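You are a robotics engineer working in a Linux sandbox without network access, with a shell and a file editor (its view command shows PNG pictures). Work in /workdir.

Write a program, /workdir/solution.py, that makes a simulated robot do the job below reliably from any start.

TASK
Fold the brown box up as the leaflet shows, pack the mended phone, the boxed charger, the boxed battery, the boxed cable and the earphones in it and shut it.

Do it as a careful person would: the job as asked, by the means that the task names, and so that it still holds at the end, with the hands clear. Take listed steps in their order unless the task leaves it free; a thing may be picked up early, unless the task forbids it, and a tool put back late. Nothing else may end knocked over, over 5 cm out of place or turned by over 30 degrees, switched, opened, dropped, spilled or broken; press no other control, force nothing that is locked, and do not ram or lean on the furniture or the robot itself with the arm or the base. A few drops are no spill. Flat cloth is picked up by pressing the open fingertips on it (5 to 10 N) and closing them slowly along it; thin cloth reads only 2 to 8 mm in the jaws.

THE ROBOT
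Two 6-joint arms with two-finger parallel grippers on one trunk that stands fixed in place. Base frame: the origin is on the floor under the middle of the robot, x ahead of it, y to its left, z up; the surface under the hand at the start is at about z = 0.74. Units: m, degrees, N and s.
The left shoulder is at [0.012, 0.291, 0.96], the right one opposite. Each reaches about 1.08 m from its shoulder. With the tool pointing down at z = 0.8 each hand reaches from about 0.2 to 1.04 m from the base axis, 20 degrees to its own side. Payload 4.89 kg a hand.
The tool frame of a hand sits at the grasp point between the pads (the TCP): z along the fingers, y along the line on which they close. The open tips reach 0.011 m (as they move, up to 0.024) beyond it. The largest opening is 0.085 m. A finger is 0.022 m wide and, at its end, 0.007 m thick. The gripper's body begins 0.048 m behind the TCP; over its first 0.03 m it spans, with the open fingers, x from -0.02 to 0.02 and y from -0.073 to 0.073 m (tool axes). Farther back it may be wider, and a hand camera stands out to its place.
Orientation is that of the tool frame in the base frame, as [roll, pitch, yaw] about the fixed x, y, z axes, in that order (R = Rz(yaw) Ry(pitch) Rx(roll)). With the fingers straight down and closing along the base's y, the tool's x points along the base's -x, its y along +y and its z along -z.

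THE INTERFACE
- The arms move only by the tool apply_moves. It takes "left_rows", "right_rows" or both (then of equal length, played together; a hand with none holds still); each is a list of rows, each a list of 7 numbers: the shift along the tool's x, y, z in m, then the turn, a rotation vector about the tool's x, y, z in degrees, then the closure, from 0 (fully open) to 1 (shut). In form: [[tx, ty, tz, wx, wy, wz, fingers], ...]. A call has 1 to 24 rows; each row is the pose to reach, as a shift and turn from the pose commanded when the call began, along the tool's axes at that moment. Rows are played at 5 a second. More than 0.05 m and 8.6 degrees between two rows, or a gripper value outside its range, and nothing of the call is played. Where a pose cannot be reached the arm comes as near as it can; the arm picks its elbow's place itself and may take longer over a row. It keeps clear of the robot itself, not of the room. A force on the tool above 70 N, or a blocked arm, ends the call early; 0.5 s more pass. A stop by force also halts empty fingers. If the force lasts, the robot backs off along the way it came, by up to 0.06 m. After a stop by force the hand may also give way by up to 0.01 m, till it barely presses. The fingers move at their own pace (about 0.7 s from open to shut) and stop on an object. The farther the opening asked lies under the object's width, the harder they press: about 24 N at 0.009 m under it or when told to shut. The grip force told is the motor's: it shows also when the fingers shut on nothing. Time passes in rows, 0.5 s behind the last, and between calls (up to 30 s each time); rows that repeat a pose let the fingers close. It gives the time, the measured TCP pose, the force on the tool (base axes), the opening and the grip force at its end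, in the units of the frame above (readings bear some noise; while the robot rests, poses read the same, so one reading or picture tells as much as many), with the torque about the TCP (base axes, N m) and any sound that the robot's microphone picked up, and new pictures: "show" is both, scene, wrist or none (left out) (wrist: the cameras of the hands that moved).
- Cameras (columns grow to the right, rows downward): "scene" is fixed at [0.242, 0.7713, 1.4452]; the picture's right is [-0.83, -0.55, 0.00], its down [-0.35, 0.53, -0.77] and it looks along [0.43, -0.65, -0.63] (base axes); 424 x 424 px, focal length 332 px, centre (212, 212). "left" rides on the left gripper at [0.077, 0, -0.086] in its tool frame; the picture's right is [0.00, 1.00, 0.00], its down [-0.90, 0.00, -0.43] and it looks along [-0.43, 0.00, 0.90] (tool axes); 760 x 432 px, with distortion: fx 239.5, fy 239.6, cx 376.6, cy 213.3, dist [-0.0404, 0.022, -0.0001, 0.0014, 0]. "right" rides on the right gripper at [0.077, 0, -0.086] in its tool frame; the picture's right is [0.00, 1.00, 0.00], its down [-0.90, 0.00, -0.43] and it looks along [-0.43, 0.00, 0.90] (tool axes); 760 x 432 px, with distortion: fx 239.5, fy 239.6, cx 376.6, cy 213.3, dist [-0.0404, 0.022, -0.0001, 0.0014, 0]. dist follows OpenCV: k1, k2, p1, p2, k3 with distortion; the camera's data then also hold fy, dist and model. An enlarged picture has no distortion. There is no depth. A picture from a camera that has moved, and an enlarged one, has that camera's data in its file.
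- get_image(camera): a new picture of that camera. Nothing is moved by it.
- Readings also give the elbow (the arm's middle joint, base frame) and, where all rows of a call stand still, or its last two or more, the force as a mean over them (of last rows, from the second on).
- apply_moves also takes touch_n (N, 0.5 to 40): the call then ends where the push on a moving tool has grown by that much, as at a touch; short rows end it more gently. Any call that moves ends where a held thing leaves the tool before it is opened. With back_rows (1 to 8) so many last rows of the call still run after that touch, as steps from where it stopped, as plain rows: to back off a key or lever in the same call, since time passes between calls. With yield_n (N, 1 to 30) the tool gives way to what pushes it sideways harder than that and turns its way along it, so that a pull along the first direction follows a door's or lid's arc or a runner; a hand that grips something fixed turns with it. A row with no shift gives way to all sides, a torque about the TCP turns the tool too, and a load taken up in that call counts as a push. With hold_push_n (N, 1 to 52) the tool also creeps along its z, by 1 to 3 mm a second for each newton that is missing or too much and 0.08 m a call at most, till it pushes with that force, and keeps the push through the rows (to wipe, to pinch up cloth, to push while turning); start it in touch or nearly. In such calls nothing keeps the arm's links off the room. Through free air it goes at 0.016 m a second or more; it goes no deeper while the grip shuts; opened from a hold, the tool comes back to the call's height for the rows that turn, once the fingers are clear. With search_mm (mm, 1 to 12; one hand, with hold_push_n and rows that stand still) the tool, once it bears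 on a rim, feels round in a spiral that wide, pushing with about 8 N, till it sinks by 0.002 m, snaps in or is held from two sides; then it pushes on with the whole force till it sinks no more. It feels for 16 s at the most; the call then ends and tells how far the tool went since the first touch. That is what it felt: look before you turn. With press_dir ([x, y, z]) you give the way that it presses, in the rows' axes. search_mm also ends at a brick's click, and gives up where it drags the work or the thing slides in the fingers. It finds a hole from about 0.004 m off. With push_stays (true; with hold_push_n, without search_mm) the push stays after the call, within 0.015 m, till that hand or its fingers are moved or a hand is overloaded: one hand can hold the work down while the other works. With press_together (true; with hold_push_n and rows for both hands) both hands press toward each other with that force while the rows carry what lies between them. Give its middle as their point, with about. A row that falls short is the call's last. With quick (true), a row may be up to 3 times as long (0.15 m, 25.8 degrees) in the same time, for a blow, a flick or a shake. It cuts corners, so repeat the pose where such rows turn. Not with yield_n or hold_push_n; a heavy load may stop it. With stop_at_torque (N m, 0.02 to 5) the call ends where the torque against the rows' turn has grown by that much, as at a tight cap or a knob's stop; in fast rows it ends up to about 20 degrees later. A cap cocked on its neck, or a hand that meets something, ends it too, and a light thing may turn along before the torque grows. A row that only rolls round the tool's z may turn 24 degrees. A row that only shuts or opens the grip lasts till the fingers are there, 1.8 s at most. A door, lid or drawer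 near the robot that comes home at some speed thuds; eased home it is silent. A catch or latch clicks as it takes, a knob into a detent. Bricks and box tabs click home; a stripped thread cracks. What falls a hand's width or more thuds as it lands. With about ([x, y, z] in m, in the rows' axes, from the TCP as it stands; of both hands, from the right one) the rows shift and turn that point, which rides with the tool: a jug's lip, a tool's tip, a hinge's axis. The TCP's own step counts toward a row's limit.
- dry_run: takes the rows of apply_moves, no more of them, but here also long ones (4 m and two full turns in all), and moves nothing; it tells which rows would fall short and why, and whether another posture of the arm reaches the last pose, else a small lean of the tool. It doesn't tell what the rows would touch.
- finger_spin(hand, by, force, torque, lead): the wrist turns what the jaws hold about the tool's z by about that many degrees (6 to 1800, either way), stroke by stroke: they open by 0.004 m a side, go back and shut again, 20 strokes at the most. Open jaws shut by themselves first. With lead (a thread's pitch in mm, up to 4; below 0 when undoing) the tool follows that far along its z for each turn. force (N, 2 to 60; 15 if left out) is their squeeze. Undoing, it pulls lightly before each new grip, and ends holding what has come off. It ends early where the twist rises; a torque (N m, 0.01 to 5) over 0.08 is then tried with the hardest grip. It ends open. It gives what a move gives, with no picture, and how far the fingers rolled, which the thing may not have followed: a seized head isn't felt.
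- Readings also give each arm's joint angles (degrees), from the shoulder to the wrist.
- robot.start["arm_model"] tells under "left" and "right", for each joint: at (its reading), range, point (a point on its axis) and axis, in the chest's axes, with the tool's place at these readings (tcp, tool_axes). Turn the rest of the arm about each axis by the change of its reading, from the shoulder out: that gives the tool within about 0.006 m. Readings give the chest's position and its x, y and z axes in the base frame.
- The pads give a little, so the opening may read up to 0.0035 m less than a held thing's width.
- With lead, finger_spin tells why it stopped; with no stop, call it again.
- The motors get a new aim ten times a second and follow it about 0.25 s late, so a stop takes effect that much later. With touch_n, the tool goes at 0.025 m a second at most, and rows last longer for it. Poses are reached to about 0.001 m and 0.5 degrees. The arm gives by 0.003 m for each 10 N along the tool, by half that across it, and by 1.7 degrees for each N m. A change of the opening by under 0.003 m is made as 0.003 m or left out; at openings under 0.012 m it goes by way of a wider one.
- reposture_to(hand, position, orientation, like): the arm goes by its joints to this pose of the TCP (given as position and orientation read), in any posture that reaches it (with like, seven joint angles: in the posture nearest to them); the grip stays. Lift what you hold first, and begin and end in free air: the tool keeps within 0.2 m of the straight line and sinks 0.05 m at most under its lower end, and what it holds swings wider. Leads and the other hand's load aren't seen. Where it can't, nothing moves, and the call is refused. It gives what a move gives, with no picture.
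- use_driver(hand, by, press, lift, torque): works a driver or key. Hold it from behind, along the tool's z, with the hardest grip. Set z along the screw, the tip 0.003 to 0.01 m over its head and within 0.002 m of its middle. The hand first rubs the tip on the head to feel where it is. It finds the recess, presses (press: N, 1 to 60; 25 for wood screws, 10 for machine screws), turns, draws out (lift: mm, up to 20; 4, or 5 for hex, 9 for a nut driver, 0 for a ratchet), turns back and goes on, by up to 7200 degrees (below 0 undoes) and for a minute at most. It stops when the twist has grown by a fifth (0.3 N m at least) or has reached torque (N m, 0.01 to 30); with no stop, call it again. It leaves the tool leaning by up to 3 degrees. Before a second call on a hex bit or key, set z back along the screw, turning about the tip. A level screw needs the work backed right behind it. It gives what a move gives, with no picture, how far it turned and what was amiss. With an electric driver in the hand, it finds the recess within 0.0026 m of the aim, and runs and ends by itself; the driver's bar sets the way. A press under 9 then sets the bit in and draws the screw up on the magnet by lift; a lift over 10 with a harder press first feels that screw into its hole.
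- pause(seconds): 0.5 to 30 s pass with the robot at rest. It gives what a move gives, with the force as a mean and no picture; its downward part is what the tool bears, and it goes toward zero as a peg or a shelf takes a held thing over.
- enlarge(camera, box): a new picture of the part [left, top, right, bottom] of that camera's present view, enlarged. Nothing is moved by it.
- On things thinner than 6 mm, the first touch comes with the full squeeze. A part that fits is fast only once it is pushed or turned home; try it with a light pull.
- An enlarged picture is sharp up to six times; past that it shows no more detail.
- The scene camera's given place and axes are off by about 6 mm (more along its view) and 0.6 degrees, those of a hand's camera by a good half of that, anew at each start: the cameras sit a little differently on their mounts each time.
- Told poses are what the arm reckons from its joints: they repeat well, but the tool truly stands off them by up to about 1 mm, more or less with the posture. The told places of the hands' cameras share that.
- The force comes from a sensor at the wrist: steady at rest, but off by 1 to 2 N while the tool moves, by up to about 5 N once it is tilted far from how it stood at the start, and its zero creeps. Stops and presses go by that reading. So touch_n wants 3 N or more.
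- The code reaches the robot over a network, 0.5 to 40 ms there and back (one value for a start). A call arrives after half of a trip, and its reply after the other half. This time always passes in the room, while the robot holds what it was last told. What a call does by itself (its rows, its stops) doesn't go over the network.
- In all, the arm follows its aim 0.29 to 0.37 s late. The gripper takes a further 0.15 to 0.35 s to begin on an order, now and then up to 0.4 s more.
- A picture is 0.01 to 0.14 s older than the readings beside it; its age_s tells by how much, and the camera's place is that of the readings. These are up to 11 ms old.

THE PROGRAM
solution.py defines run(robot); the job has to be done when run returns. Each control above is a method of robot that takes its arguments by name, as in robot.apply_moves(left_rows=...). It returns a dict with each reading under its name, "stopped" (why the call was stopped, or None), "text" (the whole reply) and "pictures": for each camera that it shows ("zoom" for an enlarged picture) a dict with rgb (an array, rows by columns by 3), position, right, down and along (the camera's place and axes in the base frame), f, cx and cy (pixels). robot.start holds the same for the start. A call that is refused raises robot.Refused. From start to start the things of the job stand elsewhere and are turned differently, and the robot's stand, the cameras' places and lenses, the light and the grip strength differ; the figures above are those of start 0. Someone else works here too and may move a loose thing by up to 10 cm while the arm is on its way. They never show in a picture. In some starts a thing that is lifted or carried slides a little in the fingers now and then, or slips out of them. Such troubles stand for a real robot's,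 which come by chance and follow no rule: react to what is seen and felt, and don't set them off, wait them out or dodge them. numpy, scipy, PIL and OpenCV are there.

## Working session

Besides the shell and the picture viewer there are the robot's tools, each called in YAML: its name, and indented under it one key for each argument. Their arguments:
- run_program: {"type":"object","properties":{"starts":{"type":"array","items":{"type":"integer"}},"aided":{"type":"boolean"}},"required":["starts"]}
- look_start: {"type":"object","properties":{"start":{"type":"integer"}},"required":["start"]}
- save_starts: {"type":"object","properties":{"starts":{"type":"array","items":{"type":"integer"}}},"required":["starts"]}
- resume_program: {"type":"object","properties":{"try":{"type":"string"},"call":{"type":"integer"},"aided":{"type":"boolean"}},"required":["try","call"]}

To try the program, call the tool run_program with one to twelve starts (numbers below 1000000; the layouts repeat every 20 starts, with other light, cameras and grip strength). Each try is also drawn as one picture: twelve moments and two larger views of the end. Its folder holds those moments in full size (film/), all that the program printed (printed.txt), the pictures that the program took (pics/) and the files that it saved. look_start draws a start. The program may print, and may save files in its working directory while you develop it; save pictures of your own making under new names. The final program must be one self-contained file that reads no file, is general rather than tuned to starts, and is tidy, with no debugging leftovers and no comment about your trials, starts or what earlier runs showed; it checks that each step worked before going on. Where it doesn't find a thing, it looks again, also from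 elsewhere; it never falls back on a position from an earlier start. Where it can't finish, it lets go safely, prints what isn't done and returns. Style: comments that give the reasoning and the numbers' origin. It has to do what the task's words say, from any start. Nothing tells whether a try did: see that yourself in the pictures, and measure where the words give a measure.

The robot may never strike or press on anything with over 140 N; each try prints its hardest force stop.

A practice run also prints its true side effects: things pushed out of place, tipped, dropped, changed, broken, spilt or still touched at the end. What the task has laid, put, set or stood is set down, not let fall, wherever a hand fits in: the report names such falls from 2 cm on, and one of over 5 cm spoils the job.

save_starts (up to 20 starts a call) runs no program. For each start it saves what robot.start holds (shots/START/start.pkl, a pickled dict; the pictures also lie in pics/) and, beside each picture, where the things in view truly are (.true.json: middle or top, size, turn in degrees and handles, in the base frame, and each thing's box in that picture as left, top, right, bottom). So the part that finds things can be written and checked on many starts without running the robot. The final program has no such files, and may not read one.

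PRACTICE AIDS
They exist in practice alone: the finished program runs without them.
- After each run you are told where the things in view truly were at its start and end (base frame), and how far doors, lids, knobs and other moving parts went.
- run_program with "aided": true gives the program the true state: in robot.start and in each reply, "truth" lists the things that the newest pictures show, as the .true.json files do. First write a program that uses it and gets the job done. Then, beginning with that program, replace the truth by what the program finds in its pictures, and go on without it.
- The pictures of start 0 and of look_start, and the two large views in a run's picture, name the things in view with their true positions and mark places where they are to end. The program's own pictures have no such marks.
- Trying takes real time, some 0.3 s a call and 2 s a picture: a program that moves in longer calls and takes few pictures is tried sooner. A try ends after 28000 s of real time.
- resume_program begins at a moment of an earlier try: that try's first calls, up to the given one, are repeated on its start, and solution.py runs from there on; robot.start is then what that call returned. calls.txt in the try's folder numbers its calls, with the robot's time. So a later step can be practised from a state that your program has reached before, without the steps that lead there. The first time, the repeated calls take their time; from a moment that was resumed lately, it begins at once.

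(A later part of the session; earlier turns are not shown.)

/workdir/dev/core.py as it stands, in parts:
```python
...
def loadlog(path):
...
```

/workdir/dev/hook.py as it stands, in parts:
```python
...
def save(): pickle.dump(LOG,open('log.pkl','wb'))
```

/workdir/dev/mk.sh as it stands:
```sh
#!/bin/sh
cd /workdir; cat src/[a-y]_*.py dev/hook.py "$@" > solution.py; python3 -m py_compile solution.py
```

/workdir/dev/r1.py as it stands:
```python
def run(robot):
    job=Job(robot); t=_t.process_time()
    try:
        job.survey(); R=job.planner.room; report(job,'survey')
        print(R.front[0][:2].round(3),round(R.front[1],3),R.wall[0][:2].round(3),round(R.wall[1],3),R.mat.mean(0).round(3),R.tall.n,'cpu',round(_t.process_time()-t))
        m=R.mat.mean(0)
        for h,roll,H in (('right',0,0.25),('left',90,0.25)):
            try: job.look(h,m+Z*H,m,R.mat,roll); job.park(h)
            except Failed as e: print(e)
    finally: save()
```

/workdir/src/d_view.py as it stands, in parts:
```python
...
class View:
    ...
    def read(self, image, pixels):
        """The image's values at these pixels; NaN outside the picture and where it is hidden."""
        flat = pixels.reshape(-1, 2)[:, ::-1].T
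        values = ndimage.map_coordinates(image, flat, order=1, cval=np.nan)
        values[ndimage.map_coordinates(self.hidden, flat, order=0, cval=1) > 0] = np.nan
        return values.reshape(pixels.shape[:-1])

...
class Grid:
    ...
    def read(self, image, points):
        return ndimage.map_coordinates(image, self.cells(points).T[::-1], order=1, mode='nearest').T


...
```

run_program:
  starts: [0,1,7,8,10,13,16,19]
  aided: true

```text
start 0: the program crashed; ended at 5 s after 3 calls; force stops 0; side effects: none; picture: runs/045_start0/film.png
truly, at the start (base frame, m): brown box middle [0.643, 0.075, 0.741], turned -108.0 degrees; mended phone middle [0.765, -0.308, 0.754], turned 103.0 degrees; brown box inside top [0.645, 0.075, 0.743], turned -108.0 degrees; boxed charger middle [0.681, -0.349, 0.758], turned 96.0 degrees; boxed battery middle [0.662, -0.245, 0.754], turned 105.0 degrees; boxed cable middle [0.593, -0.365, 0.755], turned 102.0 degrees; earphones middle [0.574, -0.262, 0.755], turned 94.0 degrees; brown box front wall middle [0.544, 0.108, 0.741], turned to -0.0 degrees (shut 90.0, open 0.0); brown box wall top middle [0.52, 0.116, 0.741], turned to -0.0 degrees (shut 90.0, open 0.0); brown box inner wall middle [0.495, 0.124, 0.741], turned to -0.0 degrees (shut 90.0, open 0.0); brown box right front ear middle [0.5, -0.019, 0.741], turned to -0.0 degrees (shut 90.0, open 0.0); brown box left front ear middle [0.584, 0.236, 0.741], turned to -0.0 degrees (shut 90.0, open 0.0); brown box right side middle [0.601, -0.052, 0.741], turned to 0.0 degrees (shut 90.0, open 0.0); brown box left side middle [0.685, 0.203, 0.741], turned to 0.0 degrees (shut 90.0, open 0.0); brown box back wall middle [0.742, 0.043, 0.741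], turned to -0.0 degrees (shut 90.0, open 0.0); brown box right back ear middle [0.7, -0.084, 0.741], turned to 0.0 degrees (shut 90.0, open 0.0)
truly, at the end (base frame, m): brown box middle [0.643, 0.075, 0.741], turned -108.0 degrees; mended phone middle [0.765, -0.308, 0.754], turned 103.0 degrees; brown box inside top [0.645, 0.075, 0.743], turned -108.0 degrees; boxed charger middle [0.681, -0.349, 0.758], turned 96.0 degrees; boxed battery middle [0.662, -0.245, 0.754], turned 105.0 degrees; boxed cable middle [0.593, -0.365, 0.755], turned 102.0 degrees; earphones middle [0.574, -0.262, 0.755], turned 94.0 degrees; brown box left side middle [0.685, 0.203, 0.741], turned to 0.0 degrees (shut 90.0, open 0.0); brown box front wall middle [0.544, 0.108, 0.741], turned to -0.0 degrees (shut 90.0, open 0.0); brown box back wall middle [0.742, 0.043, 0.741], turned to -0.0 degrees (shut 90.0, open 0.0); brown box wall top middle [0.52, 0.116, 0.741], turned to -0.0 degrees (shut 90.0, open 0.0); brown box left front ear middle [0.584, 0.236, 0.741], turned to -0.0 degrees (shut 90.0, open 0.0); brown box left back ear middle [0.783, 0.17, 0.741], turned to 0.0 degrees (shut 90.0, open 0.0); brown box inner wall middle [0.495, 0.124, 0.741], turned to -0.0 degrees (shut 90.0, open 0.0); brown box right side middle [0.601, -0.052, 0.741], turned to 0.0 degrees (shut 90.0, open 0.0); brown box right front ear middle [0.5, -0.019, 0.741], turned to -0.0 degrees (shut 90.0, open 0.0)
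truly, parts that move: brown box front wall turns from 90 (shut) to 0 (open) degrees: -0 at the start, -0 to -0 on the way, -0 at the end; brown box wall top turns from 90 (shut) to 0 (open) degrees: -0 at the start, -0 to -0 on the way, -0 at the end; brown box inner wall turns from 90 (shut) to 0 (open) degrees: -0 at the start, -0 to -0 on the way, -0 at the end; brown box right front ear turns from 90 (shut) to 0 (open) degrees: -0 at the start, -0 to -0 on the way, -0 at the end; brown box left front ear turns from 90 (shut) to 0 (open) degrees: -0 at the start, -0 to -0 on the way, -0 at the end; brown box right side turns from 90 (shut) to 0 (open) degrees: 0 at the start, 0 to 0 on the way, 0 at the end; brown box left side turns from 90 (shut) to 0 (open) degrees: 0 at the start, 0 to 0 on the way, 0 at the end; brown box back wall turns from 90 (shut) to 0 (open) degrees: -0 at the start, -0 to -0 on the way, -0 at the end
Traceback (most recent call last):
  File "solution.py", line 1436, in run
    job.survey(); R=job.planner.room; report(job,'survey')
    ~~~~~~~~~~^^
  File "solution.py", line 1380, in survey
    pairs = [self.look_beyond('left')]
             ~~~~~~~~~~~~~~~~^^^^^^^^
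  File "solution.py", line 1374, in look_beyond
    pair.append(self.rig.view(hand))
                ~~~~~~~~~~~~~^^^^^^
  File "solution.py", line 1413, in view
    if picture is None: picture=self.note(self.robot.get_image(camera=camera))['pictures'][camera]
                                ~~~~~~~~~^^^^^^^^^^^^^^^^^^^^^^^^^^^^^^^^^^^^^
  File "solution.py", line 1409, in note
    for t in reply.get('truth') or []: T[t['name']]=dict(t,stamp=reply['t'])
                                                                 ~~~~~^^^^^
KeyError: 't'

start 1: the program crashed; ended at 5 s after 3 calls; force stops 0; side effects: none; picture: runs/045_start1/film.png
truly, at the start (base frame, m): brown box middle [0.647, 0.351, 0.741], turned 31.0 degrees; mended phone middle [0.913, 0.196, 0.754], turned -158.0 degrees; brown box inside top [0.647, 0.352, 0.743], turned 31.0 degrees; boxed charger middle [0.966, 0.119, 0.758], turned -165.0 degrees; boxed battery middle [0.867, 0.085, 0.754], turned -156.0 degrees; boxed cable middle [0.995, 0.034, 0.755], turned -159.0 degrees; earphones middle [0.896, 0.0, 0.755], turned -167.0 degrees; brown box left side middle [0.532, 0.283, 0.741], turned to 0.0 degrees (shut 90.0, open 0.0); brown box left back ear middle [0.48, 0.372, 0.741], turned to 0.0 degrees (shut 90.0, open 0.0); brown box back wall middle [0.595, 0.441, 0.741], turned to -0.0 degrees (shut 90.0, open 0.0); brown box left front ear middle [0.586, 0.191, 0.741], turned to -0.0 degrees (shut 90.0, open 0.0); brown box left lid wing middle [0.436, 0.466, 0.741], turned to 0.0 degrees (shut 90.0, open 0.0); brown box front wall middle [0.7, 0.261, 0.741], turned to -0.0 degrees (shut 90.0, open 0.0); brown box lid middle [0.544, 0.526, 0.741], turned to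 0.0 degrees (shut 90.0, open 0.0); brown box wall top middle [0.714, 0.239, 0.741], turned to -0.0 degrees (shut 90.0, open 0.0); brown box inner wall middle [0.726, 0.217, 0.741], turned to -0.0 degrees (shut 90.0, open 0.0)
truly, at the end (base frame, m): brown box middle [0.647, 0.351, 0.741], turned 31.0 degrees; mended phone middle [0.913, 0.196, 0.754], turned -158.0 degrees; brown box inside top [0.647, 0.352, 0.743], turned 31.0 degrees; boxed charger middle [0.966, 0.119, 0.758], turned -165.0 degrees; boxed battery middle [0.867, 0.085, 0.754], turned -156.0 degrees; boxed cable middle [0.995, 0.034, 0.755], turned -159.0 degrees; earphones middle [0.896, 0.0, 0.755], turned -167.0 degrees; brown box back wall middle [0.595, 0.441, 0.741], turned to -0.0 degrees (shut 90.0, open 0.0); brown box left back ear middle [0.48, 0.372, 0.741], turned to 0.0 degrees (shut 90.0, open 0.0); brown box lid middle [0.544, 0.526, 0.741], turned to 0.0 degrees (shut 90.0, open 0.0); brown box left lid wing middle [0.436, 0.466, 0.741], turned to 0.0 degrees (shut 90.0, open 0.0); brown box left side middle [0.532, 0.283, 0.741], turned to 0.0 degrees (shut 90.0, open 0.0); brown box right back ear middle [0.71, 0.508, 0.741], turned to 0.0 degrees (shut 90.0, open 0.0); brown box right lid wing middle [0.65, 0.592, 0.741], turned to 0.0 degrees (shut 90.0, open 0.0); brown box lid flap middle [0.496, 0.608, 0.741], turned to 0.0 degrees (shut 90.0, open 0.0); brown box right side middle [0.763, 0.419, 0.741], turned to 0.0 degrees (shut 90.0, open 0.0)
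truly, parts that move: brown box left side turns from 90 (shut) to 0 (open) degrees: 0 at the start, 0 to 0 on the way, 0 at the end; brown box left back ear turns from 90 (shut) to 0 (open) degrees: 0 at the start, 0 to 0 on the way, 0 at the end; brown box back wall turns from 90 (shut) to 0 (open) degrees: -0 at the start, -0 to -0 on the way, -0 at the end; brown box left front ear turns from 90 (shut) to 0 (open) degrees: -0 at the start, -0 to -0 on the way, -0 at the end; brown box left lid wing turns from 90 (shut) to 0 (open) degrees: 0 at the start, 0 to 0 on the way, 0 at the end; brown box front wall turns from 90 (shut) to 0 (open) degrees: -0 at the start, -0 to -0 on the way, -0 at the end; brown box lid turns from 90 (shut) to 0 (open) degrees: 0 at the start, 0 to 0 on the way, 0 at the end; brown box wall top turns from 90 (shut) to 0 (open) degrees: -0 at the start, -0 to -0 on the way, -0 at the end
Traceback (most recent call last):
  File "solution.py", line 1436, in run
    job.survey(); R=job.planner.room; report(job,'survey')
    ~~~~~~~~~~^^
  File "solution.py", line 1380, in survey
    pairs = [self.look_beyond('left')]
             ~~~~~~~~~~~~~~~~^^^^^^^^
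  File "solution.py", line 1374, in look_beyond
    pair.append(self.rig.view(hand))
                ~~~~~~~~~~~~~^^^^^^
  File "solution.py", line 1413, in view
    if picture is None: picture=self.note(self.robot.get_image(camera=camera))['pictures'][camera]
                                ~~~~~~~~~^^^^^^^^^^^^^^^^^^^^^^^^^^^^^^^^^^^^^
  File "solution.py", line 1409, in note
    for t in reply.get('truth') or []: T[t['name']]=dict(t,stamp=reply['t'])
                                                                 ~~~~~^^^^^
KeyError: 't'

start 7: the program crashed; ended at 5 s after 3 calls; force stops 0; side effects: none; picture: runs/045_start7/film.png
truly, at the start (base frame, m): brown box middle [0.57, 0.38, 0.741], turned -63.0 degrees; mended phone middle [0.813, 0.176, 0.754], turned -91.0 degrees; brown box inside top [0.572, 0.38, 0.743], turned -63.0 degrees; boxed charger middle [0.905, 0.195, 0.758], turned -98.0 degrees; boxed battery middle [0.897, 0.09, 0.754], turned -89.0 degrees; boxed cable middle [0.994, 0.189, 0.755], turned -92.0 degrees; earphones middle [0.987, 0.084, 0.755], turned -100.0 degrees; brown box back wall middle [0.663, 0.428, 0.741], turned to -0.0 degrees (shut 90.0, open 0.0); brown box left back ear middle [0.6, 0.546, 0.741], turned to 0.0 degrees (shut 90.0, open 0.0); brown box lid middle [0.751, 0.473, 0.741], turned to 0.0 degrees (shut 90.0, open 0.0); brown box left side middle [0.508, 0.499, 0.741], turned to 0.0 degrees (shut 90.0, open 0.0); brown box left lid wing middle [0.696, 0.585, 0.741], turned to 0.0 degrees (shut 90.0, open 0.0); brown box right back ear middle [0.724, 0.309, 0.741], turned to 0.0 degrees (shut 90.0, open 0.0); brown box right side middle [0.632, 0.261, 0.741], turned to 0.0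 degrees (shut 90.0, open 0.0); brown box front wall middle [0.478, 0.332, 0.741], turned to -0.0 degrees (shut 90.0, open 0.0); brown box right lid wing middle [0.81, 0.364, 0.741], turned to 0.0 degrees (shut 90.0, open 0.0)
truly, at the end (base frame, m): brown box middle [0.57, 0.38, 0.741], turned -63.0 degrees; mended phone middle [0.813, 0.176, 0.754], turned -91.0 degrees; brown box inside top [0.572, 0.38, 0.743], turned -63.0 degrees; boxed charger middle [0.905, 0.195, 0.758], turned -98.0 degrees; boxed battery middle [0.897, 0.09, 0.754], turned -89.0 degrees; boxed cable middle [0.994, 0.189, 0.755], turned -92.0 degrees; earphones middle [0.987, 0.084, 0.755], turned -100.0 degrees; brown box left side middle [0.508, 0.499, 0.741], turned to 0.0 degrees (shut 90.0, open 0.0); brown box front wall middle [0.478, 0.332, 0.741], turned to -0.0 degrees (shut 90.0, open 0.0); brown box back wall middle [0.663, 0.428, 0.741], turned to -0.0 degrees (shut 90.0, open 0.0); brown box left front ear middle [0.414, 0.449, 0.741], turned to -0.0 degrees (shut 90.0, open 0.0); brown box left back ear middle [0.6, 0.546, 0.741], turned to 0.0 degrees (shut 90.0, open 0.0); brown box wall top middle [0.455, 0.32, 0.741], turned to -0.0 degrees (shut 90.0, open 0.0); brown box inner wall middle [0.432, 0.308, 0.741], turned to -0.0 degrees (shut 90.0, open 0.0); brown box right side middle [0.632, 0.261, 0.741], turned to 0.0 degrees (shut 90.0, open 0.0); brown box right front ear middle [0.537, 0.212, 0.741], turned to -0.0 degrees (shut 90.0, open 0.0)
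truly, parts that move: brown box back wall turns from 90 (shut) to 0 (open) degrees: -0 at the start, -0 to -0 on the way, -0 at the end; brown box left back ear turns from 90 (shut) to 0 (open) degrees: 0 at the start, 0 to 0 on the way, 0 at the end; brown box lid turns from 90 (shut) to 0 (open) degrees: 0 at the start, 0 to 0 on the way, 0 at the end; brown box left side turns from 90 (shut) to 0 (open) degrees: 0 at the start, 0 to 0 on the way, 0 at the end; brown box left lid wing turns from 90 (shut) to 0 (open) degrees: 0 at the start, 0 to 0 on the way, 0 at the end; brown box right back ear turns from 90 (shut) to 0 (open) degrees: 0 at the start, 0 to 0 on the way, 0 at the end; brown box right side turns from 90 (shut) to 0 (open) degrees: 0 at the start, 0 to 0 on the way, 0 at the end; brown box front wall turns from 90 (shut) to 0 (open) degrees: -0 at the start, -0 to -0 on the way, -0 at the end
Traceback (most recent call last):
  File "solution.py", line 1436, in run
    job.survey(); R=job.planner.room; report(job,'survey')
    ~~~~~~~~~~^^
  File "solution.py", line 1380, in survey
    pairs = [self.look_beyond('left')]
             ~~~~~~~~~~~~~~~~^^^^^^^^
  File "solution.py", line 1374, in look_beyond
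    pair.append(self.rig.view(hand))
                ~~~~~~~~~~~~~^^^^^^
  File "solution.py", line 1413, in view
    if picture is None: picture=self.note(self.robot.get_image(camera=camera))['pictures'][camera]
                                ~~~~~~~~~^^^^^^^^^^^^^^^^^^^^^^^^^^^^^^^^^^^^^
  File "solution.py", line 1409, in note
    for t in reply.get('truth') or []: T[t['name']]=dict(t,stamp=reply['t'])
                                                                 ~~~~~^^^^^
KeyError: 't'

start 8: the program crashed; ended at 6 s after 3 calls; force stops 0; side effects: none; picture: runs/045_start8/film.png
truly, at the start (base frame, m): brown box middle [0.486, -0.086, 0.741], turned -103.0 degrees; mended phone middle [0.648, -0.431, 0.754], turned 148.0 degrees; brown box inside top [0.487, -0.087, 0.743], turned -103.0 degrees; boxed charger middle [0.618, -0.519, 0.758], turned 141.0 degrees; boxed battery middle [0.531, -0.459, 0.754], turned 150.0 degrees; boxed cable middle [0.567, -0.593, 0.755], turned 147.0 degrees; earphones middle [0.48, -0.533, 0.755], turned 139.0 degrees; brown box back wall middle [0.587, -0.11, 0.741], turned to -0.0 degrees (shut 90.0, open 0.0); brown box left back ear middle [0.617, 0.02, 0.741], turned to 0.0 degrees (shut 90.0, open 0.0); brown box left side middle [0.517, 0.044, 0.741], turned to 0.0 degrees (shut 90.0, open 0.0); brown box lid middle [0.683, -0.133, 0.741], turned to 0.0 degrees (shut 90.0, open 0.0); brown box left lid wing middle [0.715, -0.013, 0.741], turned to 0.0 degrees (shut 90.0, open 0.0); small black mat middle [0.57, -0.492, 0.743], turned 145.0 degrees; brown box front wall middle [0.384, -0.062, 0.741], turned to -0.0 degrees (shut 90.0, open 0.0); brown box right back ear middle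 [0.556, -0.241, 0.741], turned to 0.0 degrees (shut 90.0, open 0.0); brown box right side middle [0.455, -0.217, 0.741], turned to 0.0 degrees (shut 90.0, open 0.0)
truly, at the end (base frame, m): brown box middle [0.486, -0.086, 0.741], turned -103.0 degrees; mended phone middle [0.648, -0.431, 0.754], turned 148.0 degrees; brown box inside top [0.487, -0.087, 0.743], turned -103.0 degrees; boxed charger middle [0.618, -0.519, 0.758], turned 141.0 degrees; boxed battery middle [0.531, -0.459, 0.754], turned 150.0 degrees; boxed cable middle [0.567, -0.593, 0.755], turned 147.0 degrees; earphones middle [0.48, -0.533, 0.755], turned 139.0 degrees; brown box left side middle [0.517, 0.044, 0.741], turned to 0.0 degrees (shut 90.0, open 0.0); brown box back wall middle [0.587, -0.11, 0.741], turned to -0.0 degrees (shut 90.0, open 0.0); brown box front wall middle [0.384, -0.062, 0.741], turned to -0.0 degrees (shut 90.0, open 0.0); brown box left back ear middle [0.617, 0.02, 0.741], turned to 0.0 degrees (shut 90.0, open 0.0); brown box left front ear middle [0.413, 0.069, 0.741], turned to 0.0 degrees (shut 90.0, open 0.0); brown box wall top middle [0.359, -0.057, 0.741], turned to -0.0 degrees (shut 90.0, open 0.0); brown box inner wall middle [0.334, -0.051, 0.741], turned to -0.0 degrees (shut 90.0, open 0.0); small black mat middle [0.57, -0.492, 0.743], turned 145.0 degrees; brown box right side middle [0.455, -0.217, 0.741], turned to 0.0 degrees (shut 90.0, open 0.0)
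truly, parts that move: brown box back wall turns from 90 (shut) to 0 (open) degrees: -0 at the start, -0 to -0 on the way, -0 at the end; brown box left back ear turns from 90 (shut) to 0 (open) degrees: 0 at the start, 0 to 0 on the way, 0 at the end; brown box left side turns from 90 (shut) to 0 (open) degrees: 0 at the start, 0 to 0 on the way, 0 at the end; brown box lid turns from 90 (shut) to 0 (open) degrees: 0 at the start, 0 to 0 on the way, 0 at the end; brown box left lid wing turns from 90 (shut) to 0 (open) degrees: 0 at the start, 0 to 0 on the way, 0 at the end; brown box front wall turns from 90 (shut) to 0 (open) degrees: -0 at the start, -0 to -0 on the way, -0 at the end; brown box right back ear turns from 90 (shut) to 0 (open) degrees: 0 at the start, 0 to 0 on the way, 0 at the end; brown box right side turns from 90 (shut) to 0 (open) degrees: 0 at the start, 0 to 0 on the way, 0 at the end
Traceback (most recent call last):
  File "solution.py", line 1436, in run
    job.survey(); R=job.planner.room; report(job,'survey')
    ~~~~~~~~~~^^
  File "solution.py", line 1380, in survey
    pairs = [self.look_beyond('left')]
             ~~~~~~~~~~~~~~~~^^^^^^^^
  File "solution.py", line 1374, in look_beyond
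    pair.append(self.rig.view(hand))
                ~~~~~~~~~~~~~^^^^^^
  File "solution.py", line 1413, in view
    if picture is None: picture=self.note(self.robot.get_image(camera=camera))['pictures'][camera]
                                ~~~~~~~~~^^^^^^^^^^^^^^^^^^^^^^^^^^^^^^^^^^^^^
  File "solution.py", line 1409, in note
    for t in reply.get('truth') or []: T[t['name']]=dict(t,stamp=reply['t'])
                                                                 ~~~~~^^^^^
KeyError: 't'

start 10: the program crashed; ended at 5 s after 3 calls; force stops 0; side effects: none; picture: runs/045_start10/film.png
truly, at the start (base frame, m): brown box middle [0.606, -0.025, 0.741], turned -3.0 degrees; mended phone middle [0.741, -0.54, 0.754], turned 42.0 degrees; brown box inside top [0.606, -0.023, 0.743], turned -3.0 degrees; boxed charger middle [0.664, -0.486, 0.758], turned 35.0 degrees; boxed battery middle [0.746, -0.419, 0.754], turned 44.0 degrees; boxed cable middle [0.607, -0.416, 0.755], turned 41.0 degrees; earphones middle [0.689, -0.35, 0.755], turned 33.0 degrees; brown box front wall middle [0.602, -0.129, 0.741], turned to -0.0 degrees (shut 90.0, open 0.0); brown box left side middle [0.472, -0.019, 0.741], turned to 0.0 degrees (shut 90.0, open 0.0); brown box wall top middle [0.601, -0.155, 0.741], turned to -0.0 degrees (shut 90.0, open 0.0); brown box left front ear middle [0.468, -0.125, 0.741], turned to -0.0 degrees (shut 90.0, open 0.0); brown box inner wall middle [0.599, -0.18, 0.741], turned to -0.0 degrees (shut 90.0, open 0.0); brown box back wall middle [0.611, 0.08, 0.741], turned to -0.0 degrees (shut 90.0, open 0.0); brown box left back ear middle [0.477, 0.085, 0.741], turned to 0.0 degrees (shut 90.0, open 0.0); brown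 box right side middle [0.74, -0.031, 0.741], turned to 0.0 degrees (shut 90.0, open 0.0); brown box right front ear middle [0.735, -0.137, 0.741], turned to -0.0 degrees (shut 90.0, open 0.0)
truly, at the end (base frame, m): brown box middle [0.606, -0.025, 0.741], turned -3.0 degrees; mended phone middle [0.741, -0.54, 0.754], turned 42.0 degrees; brown box inside top [0.606, -0.023, 0.743], turned -3.0 degrees; boxed charger middle [0.664, -0.486, 0.758], turned 35.0 degrees; boxed battery middle [0.746, -0.419, 0.754], turned 44.0 degrees; boxed cable middle [0.607, -0.416, 0.755], turned 41.0 degrees; earphones middle [0.689, -0.35, 0.755], turned 33.0 degrees; brown box back wall middle [0.611, 0.08, 0.741], turned to -0.0 degrees (shut 90.0, open 0.0); brown box left back ear middle [0.477, 0.085, 0.741], turned to 0.0 degrees (shut 90.0, open 0.0); brown box lid middle [0.615, 0.178, 0.741], turned to 0.0 degrees (shut 90.0, open 0.0); brown box left lid wing middle [0.491, 0.187, 0.741], turned to 0.0 degrees (shut 90.0, open 0.0); brown box left side middle [0.472, -0.019, 0.741], turned to 0.0 degrees (shut 90.0, open 0.0); brown box right back ear middle [0.745, 0.073, 0.741], turned to 0.0 degrees (shut 90.0, open 0.0); brown box right lid wing middle [0.74, 0.176, 0.741], turned to 0.0 degrees (shut 90.0, open 0.0); brown box right side middle [0.74, -0.031, 0.741], turned to 0.0 degrees (shut 90.0, open 0.0); brown box lid flap middle [0.62, 0.273, 0.741], turned to 0.0 degrees (shut 90.0, open 0.0)
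truly, parts that move: brown box front wall turns from 90 (shut) to 0 (open) degrees: -0 at the start, -0 to -0 on the way, -0 at the end; brown box left side turns from 90 (shut) to 0 (open) degrees: 0 at the start, 0 to 0 on the way, 0 at the end; brown box wall top turns from 90 (shut) to 0 (open) degrees: -0 at the start, -0 to -0 on the way, -0 at the end; brown box left front ear turns from 90 (shut) to 0 (open) degrees: -0 at the start, -0 to -0 on the way, -0 at the end; brown box inner wall turns from 90 (shut) to 0 (open) degrees: -0 at the start, -0 to -0 on the way, -0 at the end; brown box back wall turns from 90 (shut) to 0 (open) degrees: -0 at the start, -0 to -0 on the way, -0 at the end; brown box left back ear turns from 90 (shut) to 0 (open) degrees: 0 at the start, 0 to 0 on the way, 0 at the end; brown box right side turns from 90 (shut) to 0 (open) degrees: 0 at the start, 0 to 0 on the way, 0 at the end
Traceback (most recent call last):
  File "solution.py", line 1436, in run
    job.survey(); R=job.planner.room; report(job,'survey')
    ~~~~~~~~~~^^
  File "solution.py", line 1380, in survey
    pairs = [self.look_beyond('left')]
             ~~~~~~~~~~~~~~~~^^^^^^^^
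  File "solution.py", line 1374, in look_beyond
    pair.append(self.rig.view(hand))
                ~~~~~~~~~~~~~^^^^^^
  File "solution.py", line 1413, in view
    if picture is None: picture=self.note(self.robot.get_image(camera=camera))['pictures'][camera]
                                ~~~~~~~~~^^^^^^^^^^^^^^^^^^^^^^^^^^^^^^^^^^^^^
  File "solution.py", line 1409, in note
    for t in reply.get('truth') or []: T[t['name']]=dict(t,stamp=reply['t'])
                                                                 ~~~~~^^^^^
KeyError: 't'

start 13: the program crashed; ended at 5 s after 3 calls; force stops 0; side effects: none; picture: runs/045_start13/film.png
truly, at the start (base frame, m): brown box middle [0.641, -0.051, 0.741], turned -61.0 degrees; mended phone middle [0.86, -0.431, 0.754], turned 87.0 degrees; brown box inside top [0.643, -0.05, 0.743], turned -61.0 degrees; boxed charger middle [0.768, -0.446, 0.758], turned 80.0 degrees; boxed battery middle [0.78, -0.341, 0.754], turned 89.0 degrees; boxed cable middle [0.679, -0.436, 0.755], turned 86.0 degrees; earphones middle [0.691, -0.331, 0.755], turned 78.0 degrees; brown box left back ear middle [0.666, 0.117, 0.741], turned to 0.0 degrees (shut 90.0, open 0.0); brown box left side middle [0.575, 0.066, 0.741], turned to 0.0 degrees (shut 90.0, open 0.0); brown box back wall middle [0.732, 0.001, 0.741], turned to -0.0 degrees (shut 90.0, open 0.0); brown box left lid wing middle [0.76, 0.159, 0.741], turned to 0.0 degrees (shut 90.0, open 0.0); brown box lid middle [0.818, 0.049, 0.741], turned to 0.0 degrees (shut 90.0, open 0.0); brown box left front ear middle [0.482, 0.014, 0.741], turned to -0.0 degrees (shut 90.0, open 0.0); brown box front wall middle [0.55, -0.102, 0.741], turned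 to -0.0 degrees (shut 90.0, open 0.0); brown box wall top middle [0.528, -0.115, 0.741], turned to -0.0 degrees (shut 90.0, open 0.0); brown box lid flap middle [0.901, 0.096, 0.741], turned to 0.0 degrees (shut 90.0, open 0.0)
truly, at the end (base frame, m): brown box middle [0.641, -0.051, 0.741], turned -61.0 degrees; mended phone middle [0.86, -0.431, 0.754], turned 87.0 degrees; brown box inside top [0.643, -0.05, 0.743], turned -61.0 degrees; boxed charger middle [0.768, -0.446, 0.758], turned 80.0 degrees; boxed battery middle [0.78, -0.341, 0.754], turned 89.0 degrees; boxed cable middle [0.679, -0.436, 0.755], turned 86.0 degrees; earphones middle [0.691, -0.331, 0.755], turned 78.0 degrees; brown box left side middle [0.575, 0.066, 0.741], turned to 0.0 degrees (shut 90.0, open 0.0); brown box back wall middle [0.732, 0.001, 0.741], turned to -0.0 degrees (shut 90.0, open 0.0); brown box left back ear middle [0.666, 0.117, 0.741], turned to 0.0 degrees (shut 90.0, open 0.0); brown box front wall middle [0.55, -0.102, 0.741], turned to -0.0 degrees (shut 90.0, open 0.0); brown box left front ear middle [0.482, 0.014, 0.741], turned to -0.0 degrees (shut 90.0, open 0.0); brown box lid middle [0.818, 0.049, 0.741], turned to 0.0 degrees (shut 90.0, open 0.0); brown box left lid wing middle [0.76, 0.159, 0.741], turned to 0.0 degrees (shut 90.0, open 0.0); brown box wall top middle [0.528, -0.115, 0.741], turned to -0.0 degrees (shut 90.0, open 0.0); brown box right side middle [0.707, -0.168, 0.741], turned to 0.0 degrees (shut 90.0, open 0.0)
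truly, parts that move: brown box left back ear turns from 90 (shut) to 0 (open) degrees: 0 at the start, 0 to 0 on the way, 0 at the end; brown box left side turns from 90 (shut) to 0 (open) degrees: 0 at the start, 0 to 0 on the way, 0 at the end; brown box back wall turns from 90 (shut) to 0 (open) degrees: -0 at the start, -0 to -0 on the way, -0 at the end; brown box left lid wing turns from 90 (shut) to 0 (open) degrees: 0 at the start, 0 to 0 on the way, 0 at the end; brown box lid turns from 90 (shut) to 0 (open) degrees: 0 at the start, 0 to 0 on the way, 0 at the end; brown box left front ear turns from 90 (shut) to 0 (open) degrees: -0 at the start, -0 to -0 on the way, -0 at the end; brown box front wall turns from 90 (shut) to 0 (open) degrees: -0 at the start, -0 to -0 on the way, -0 at the end; brown box wall top turns from 90 (shut) to 0 (open) degrees: -0 at the start, -0 to -0 on the way, -0 at the end
Traceback (most recent call last):
  File "solution.py", line 1436, in run
    job.survey(); R=job.planner.room; report(job,'survey')
    ~~~~~~~~~~^^
  File "solution.py", line 1380, in survey
    pairs = [self.look_beyond('left')]
             ~~~~~~~~~~~~~~~~^^^^^^^^
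  File "solution.py", line 1374, in look_beyond
    pair.append(self.rig.view(hand))
                ~~~~~~~~~~~~~^^^^^^
  File "solution.py", line 1413, in view
    if picture is None: picture=self.note(self.robot.get_image(camera=camera))['pictures'][camera]
                                ~~~~~~~~~^^^^^^^^^^^^^^^^^^^^^^^^^^^^^^^^^^^^^
  File "solution.py", line 1409, in note
    for t in reply.get('truth') or []: T[t['name']]=dict(t,stamp=reply['t'])
                                                                 ~~~~~^^^^^
KeyError: 't'

start 16: the program crashed; ended at 5 s after 3 calls; force stops 0; side effects: none; picture: runs/045_start16/film.png
truly, at the start (base frame, m): brown box middle [0.69, 0.054, 0.741], turned -96.0 degrees; mended phone middle [0.748, -0.405, 0.754], turned 4.0 degrees; brown box inside top [0.692, 0.054, 0.743], turned -96.0 degrees; boxed charger middle [0.722, -0.315, 0.758], turned -3.0 degrees; boxed battery middle [0.827, -0.314, 0.754], turned 6.0 degrees; boxed cable middle [0.721, -0.225, 0.755], turned 3.0 degrees; earphones middle [0.826, -0.224, 0.755], turned -5.0 degrees; brown box inner wall middle [0.536, 0.07, 0.741], turned to 0.0 degrees (shut 90.0, open 0.0); brown box wall top middle [0.561, 0.068, 0.741], turned to -0.0 degrees (shut 90.0, open 0.0); brown box front wall middle [0.587, 0.065, 0.741], turned to -0.0 degrees (shut 90.0, open 0.0); brown box left front ear middle [0.599, 0.198, 0.741], turned to -0.0 degrees (shut 90.0, open 0.0); brown box left side middle [0.705, 0.187, 0.741], turned to 0.0 degrees (shut 90.0, open 0.0); brown box right front ear middle [0.57, -0.068, 0.741], turned to -0.0 degrees (shut 90.0, open 0.0); brown box right side middle [0.676, -0.08, 0.741], turned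 to 0.0 degrees (shut 90.0, open 0.0); brown box back wall middle [0.794, 0.043, 0.741], turned to -0.0 degrees (shut 90.0, open 0.0); small black mat middle [0.777, -0.31, 0.743], turned 1.0 degrees
truly, at the end (base frame, m): brown box middle [0.69, 0.054, 0.741], turned -96.0 degrees; mended phone middle [0.748, -0.405, 0.754], turned 4.0 degrees; brown box inside top [0.692, 0.054, 0.743], turned -96.0 degrees; boxed charger middle [0.722, -0.315, 0.758], turned -3.0 degrees; boxed battery middle [0.827, -0.314, 0.754], turned 6.0 degrees; boxed cable middle [0.721, -0.225, 0.755], turned 3.0 degrees; earphones middle [0.826, -0.224, 0.755], turned -5.0 degrees; brown box left side middle [0.705, 0.187, 0.741], turned to 0.0 degrees (shut 90.0, open 0.0); brown box front wall middle [0.587, 0.065, 0.741], turned to -0.0 degrees (shut 90.0, open 0.0); brown box back wall middle [0.794, 0.043, 0.741], turned to -0.0 degrees (shut 90.0, open 0.0); brown box wall top middle [0.561, 0.068, 0.741], turned to -0.0 degrees (shut 90.0, open 0.0); brown box left front ear middle [0.599, 0.198, 0.741], turned to -0.0 degrees (shut 90.0, open 0.0); brown box left back ear middle [0.808, 0.176, 0.741], turned to 0.0 degrees (shut 90.0, open 0.0); brown box inner wall middle [0.536, 0.07, 0.741], turned to 0.0 degrees (shut 90.0, open 0.0); brown box right side middle [0.676, -0.08, 0.741], turned to 0.0 degrees (shut 90.0, open 0.0); small black mat middle [0.777, -0.31, 0.743], turned 1.0 degrees
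truly, parts that move: brown box inner wall turns from 90 (shut) to 0 (open) degrees: 0 at the start, 0 to 0 on the way, 0 at the end; brown box wall top turns from 90 (shut) to 0 (open) degrees: -0 at the start, -0 to -0 on the way, -0 at the end; brown box front wall turns from 90 (shut) to 0 (open) degrees: -0 at the start, -0 to -0 on the way, -0 at the end; brown box left front ear turns from 90 (shut) to 0 (open) degrees: -0 at the start, -0 to -0 on the way, -0 at the end; brown box left side turns from 90 (shut) to 0 (open) degrees: 0 at the start, 0 to 0 on the way, 0 at the end; brown box right front ear turns from 90 (shut) to 0 (open) degrees: -0 at the start, -0 to -0 on the way, -0 at the end; brown box right side turns from 90 (shut) to 0 (open) degrees: 0 at the start, 0 to 0 on the way, 0 at the end; brown box back wall turns from 90 (shut) to 0 (open) degrees: -0 at the start, -0 to -0 on the way, -0 at the end
Traceback (most recent call last):
  File "solution.py", line 1436, in run
    job.survey(); R=job.planner.room; report(job,'survey')
    ~~~~~~~~~~^^
  File "solution.py", line 1380, in survey
    pairs = [self.look_beyond('left')]
             ~~~~~~~~~~~~~~~~^^^^^^^^
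  File "solution.py", line 1374, in look_beyond
    pair.append(self.rig.view(hand))
                ~~~~~~~~~~~~~^^^^^^
  File "solution.py", line 1413, in view
    if picture is None: picture=self.note(self.robot.get_image(camera=camera))['pictures'][camera]
                                ~~~~~~~~~^^^^^^^^^^^^^^^^^^^^^^^^^^^^^^^^^^^^^
  File "solution.py", line 1409, in note
    for t in reply.get('truth') or []: T[t['name']]=dict(t,stamp=reply['t'])
                                                                 ~~~~~^^^^^
KeyError: 't'

start 19: the program crashed; ended at 5 s after 3 calls; force stops 0; side effects: none; picture: runs/045_start19/film.png
truly, at the start (base frame, m): brown box middle [0.591, 0.065, 0.741], turned -125.0 degrees; mended phone middle [0.58, -0.243, 0.754], turned 178.0 degrees; brown box inside top [0.593, 0.064, 0.743], turned -125.0 degrees; boxed charger middle [0.597, -0.334, 0.758], turned 171.0 degrees; boxed battery middle [0.492, -0.325, 0.754], turned 180.0 degrees; boxed cable middle [0.588, -0.424, 0.755], turned 177.0 degrees; earphones middle [0.484, -0.415, 0.755], turned 169.0 degrees; brown box right side middle [0.515, -0.045, 0.741], turned to 0.0 degrees (shut 90.0, open 0.0); small black mat middle [0.541, -0.335, 0.743], turned 175.0 degrees; brown box back wall middle [0.677, 0.006, 0.741], turned to -0.0 degrees (shut 90.0, open 0.0); brown box front wall middle [0.506, 0.125, 0.741], turned to -0.0 degrees (shut 90.0, open 0.0); brown box right back ear middle [0.6, -0.104, 0.741], turned to 0.0 degrees (shut 90.0, open 0.0); brown box right front ear middle [0.427, 0.016, 0.741], turned to -0.0 degrees (shut 90.0, open 0.0); brown box wall top middle [0.484, 0.139, 0.741], turned to -0.0 degrees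 (shut 90.0, open 0.0); brown box inner wall middle [0.464, 0.154, 0.741], turned to 0.0 degrees (shut 90.0, open 0.0); brown box left side middle [0.668, 0.175, 0.741], turned to 0.0 degrees (shut 90.0, open 0.0)
truly, at the end (base frame, m): brown box middle [0.591, 0.065, 0.741], turned -125.0 degrees; mended phone middle [0.58, -0.243, 0.754], turned 178.0 degrees; brown box inside top [0.593, 0.064, 0.743], turned -125.0 degrees; boxed charger middle [0.597, -0.334, 0.758], turned 171.0 degrees; boxed battery middle [0.492, -0.325, 0.754], turned 180.0 degrees; boxed cable middle [0.588, -0.424, 0.755], turned 177.0 degrees; earphones middle [0.484, -0.415, 0.755], turned 169.0 degrees; brown box front wall middle [0.506, 0.125, 0.741], turned to -0.0 degrees (shut 90.0, open 0.0); brown box left side middle [0.668, 0.175, 0.741], turned to 0.0 degrees (shut 90.0, open 0.0); brown box wall top middle [0.484, 0.139, 0.741], turned to -0.0 degrees (shut 90.0, open 0.0); brown box back wall middle [0.677, 0.006, 0.741], turned to -0.0 degrees (shut 90.0, open 0.0); small black mat middle [0.541, -0.335, 0.743], turned 175.0 degrees; brown box inner wall middle [0.464, 0.154, 0.741], turned to 0.0 degrees (shut 90.0, open 0.0); brown box left front ear middle [0.58, 0.236, 0.741], turned to -0.0 degrees (shut 90.0, open 0.0); brown box right side middle [0.515, -0.045, 0.741], turned to 0.0 degrees (shut 90.0, open 0.0); brown box left back ear middle [0.753, 0.116, 0.741], turned to 0.0 degrees (shut 90.0, open 0.0)
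truly, parts that move: brown box right side turns from 90 (shut) to 0 (open) degrees: 0 at the start, 0 to 0 on the way, 0 at the end; brown box back wall turns from 90 (shut) to 0 (open) degrees: -0 at the start, -0 to -0 on the way, -0 at the end; brown box front wall turns from 90 (shut) to 0 (open) degrees: -0 at the start, -0 to -0 on the way, -0 at the end; brown box right back ear turns from 90 (shut) to 0 (open) degrees: 0 at the start, 0 to 0 on the way, 0 at the end; brown box right front ear turns from 90 (shut) to 0 (open) degrees: -0 at the start, -0 to -0 on the way, -0 at the end; brown box wall top turns from 90 (shut) to 0 (open) degrees: -0 at the start, -0 to -0 on the way, -0 at the end; brown box inner wall turns from 90 (shut) to 0 (open) degrees: 0 at the start, 0 to 0 on the way, 0 at the end; brown box left side turns from 90 (shut) to 0 (open) degrees: 0 at the start, 0 to 0 on the way, 0 at the end
Traceback (most recent call last):
  File "solution.py", line 1436, in run
    job.survey(); R=job.planner.room; report(job,'survey')
    ~~~~~~~~~~^^
  File "solution.py", line 1380, in survey
    pairs = [self.look_beyond('left')]
             ~~~~~~~~~~~~~~~~^^^^^^^^
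  File "solution.py", line 1374, in look_beyond
    pair.append(self.rig.view(hand))
                ~~~~~~~~~~~~~^^^^^^
  File "solution.py", line 1413, in view
    if picture is None: picture=self.note(self.robot.get_image(camera=camera))['pictures'][camera]
                                ~~~~~~~~~^^^^^^^^^^^^^^^^^^^^^^^^^^^^^^^^^^^^^
  File "solution.py", line 1409, in note
    for t in reply.get('truth') or []: T[t['name']]=dict(t,stamp=reply['t'])
                                                                 ~~~~~^^^^^
KeyError: 't'
```

```bash
cd /workdir; sed -i "s/stamp=reply\['t'\]/stamp=len(LOG)/" dev/hook.py; dev/mk.sh dev/r1.py
```

```text
(no output)
```

run_program:
  starts: [0]
  aided: true

```text
start 0: the program ran to its end; ended at 71 s after 33 calls; force stops 0; side effects: none; picture: runs/046_start0/film.png
truly, at the start (base frame, m): brown box middle [0.643, 0.075, 0.741], turned -108.0 degrees; mended phone middle [0.765, -0.308, 0.754], turned 103.0 degrees; brown box inside top [0.645, 0.075, 0.743], turned -108.0 degrees; boxed charger middle [0.681, -0.349, 0.758], turned 96.0 degrees; boxed battery middle [0.662, -0.245, 0.754], turned 105.0 degrees; boxed cable middle [0.593, -0.365, 0.755], turned 102.0 degrees; earphones middle [0.574, -0.262, 0.755], turned 94.0 degrees; brown box front wall middle [0.544, 0.108, 0.741], turned to -0.0 degrees (shut 90.0, open 0.0); brown box wall top middle [0.52, 0.116, 0.741], turned to -0.0 degrees (shut 90.0, open 0.0); brown box inner wall middle [0.495, 0.124, 0.741], turned to -0.0 degrees (shut 90.0, open 0.0); brown box right front ear middle [0.5, -0.019, 0.741], turned to -0.0 degrees (shut 90.0, open 0.0); brown box left front ear middle [0.584, 0.236, 0.741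], turned to -0.0 degrees (shut 90.0, open 0.0); brown box right side middle [0.601, -0.052, 0.741], turned to 0.0 degrees (shut 90.0, open 0.0); brown box left side middle [0.685, 0.203, 0.741], turned to 0.0 degrees (shut 90.0, open 0.0); brown box back wall middle [0.742, 0.043, 0.741], turned to -0.0 degrees (shut 90.0, open 0.0); brown box right back ear middle [0.7, -0.084, 0.741], turned to 0.0 degrees (shut 90.0, open 0.0)
truly, at the end (base frame, m): brown box middle [0.643, 0.075, 0.741], turned -108.0 degrees; mended phone middle [0.765, -0.308, 0.754], turned 103.0 degrees; boxed charger middle [0.681, -0.349, 0.758], turned 96.0 degrees; boxed battery middle [0.662, -0.245, 0.754], turned 105.0 degrees; boxed cable middle [0.593, -0.365, 0.755], turned 102.0 degrees; earphones middle [0.574, -0.262, 0.755], turned 94.0 degrees; white plug middle [0.577, 0.619, 0.751], turned -90.0 degrees; brown box left front ear middle [0.584, 0.236, 0.741], turned to -0.0 degrees (shut 90.0, open 0.0); small black mat middle [0.666, -0.295, 0.743], turned 100.0 degrees; white lead middle [0.484, 0.665, 0.749]; brown box right front ear middle [0.5, -0.019, 0.741], turned to -0.0 degrees (shut 90.0, open 0.0); brown box right side middle [0.601, -0.052, 0.741], turned to 0.0 degrees (shut 90.0, open 0.0); mini computer middle [0.692, 0.647, 0.774], turned -90.0 degrees; brown box inner wall middle [0.495, 0.124, 0.741], turned to -0.0 degrees (shut 90.0, open 0.0); white plug middle [0.577, 0.711, 0.751], turned -90.0 degrees; brown box wall top middle [0.52, 0.116, 0.741], turned to -0.0 degrees (shut 90.0, open 0.0)
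truly, parts that move: brown box front wall turns from 90 (shut) to 0 (open) degrees: -0 at the start, -0 to -0 on the way, -0 at the end; brown box wall top turns from 90 (shut) to 0 (open) degrees: -0 at the start, -0 to -0 on the way, -0 at the end; brown box inner wall turns from 90 (shut) to 0 (open) degrees: -0 at the start, -0 to -0 on the way, -0 at the end; brown box right front ear turns from 90 (shut) to 0 (open) degrees: -0 at the start, -0 to -0 on the way, -0 at the end; brown box left front ear turns from 90 (shut) to 0 (open) degrees: -0 at the start, -0 to -0 on the way, -0 at the end; brown box right side turns from 90 (shut) to 0 (open) degrees: 0 at the start, 0 to 0 on the way, 0 at the end; brown box left side turns from 90 (shut) to 0 (open) degrees: 0 at the start, 0 to 0 on the way, 0 at the end; brown box back wall turns from 90 (shut) to 0 (open) degrees: -0 at the start, -0 to -0 on the way, -0 at the end
52 survey err=[0.3, 0.1],-0.4 
[1. 0.] 0.388 [0. 1.] -0.612 [ 0.664 -0.3    0.74 ] 457 cpu 6
```

```bash
cd /workdir; cat > dev/t8.py <<'E'
exec(open('/workdir/dev/core.py').read())
L,arms=loadlog(sys.argv[1]); ims=[cv2.resize(e['view'].rgb,(506,288),interpolation=cv2.INTER_AREA) for e in L[3:]]
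while len(ims)%3: ims.append(ims[0]*0)
Image.fromarray(np.vstack([np.hstack(ims[i:i+3]) for i in range(0,len(ims),3)])).save('pics/t.png')
print(sorted(L[-1]['truth']))
E
python3 dev/t8.py runs/046_start0
```

```text
['boxed battery', 'boxed cable', 'boxed charger', 'brown box', 'brown box back wall', 'brown box front wall', 'brown box inner wall', 'brown box inside', 'brown box left back ear', 'brown box left front ear', 'brown box left side', 'brown box lid', 'brown box right back ear', 'brown box right front ear', 'brown box right lid wing', 'brown box right side', 'brown box wall top', 'earphones', 'mended phone', 'mini computer', 'small black mat', 'white lead', 'white plug']
```

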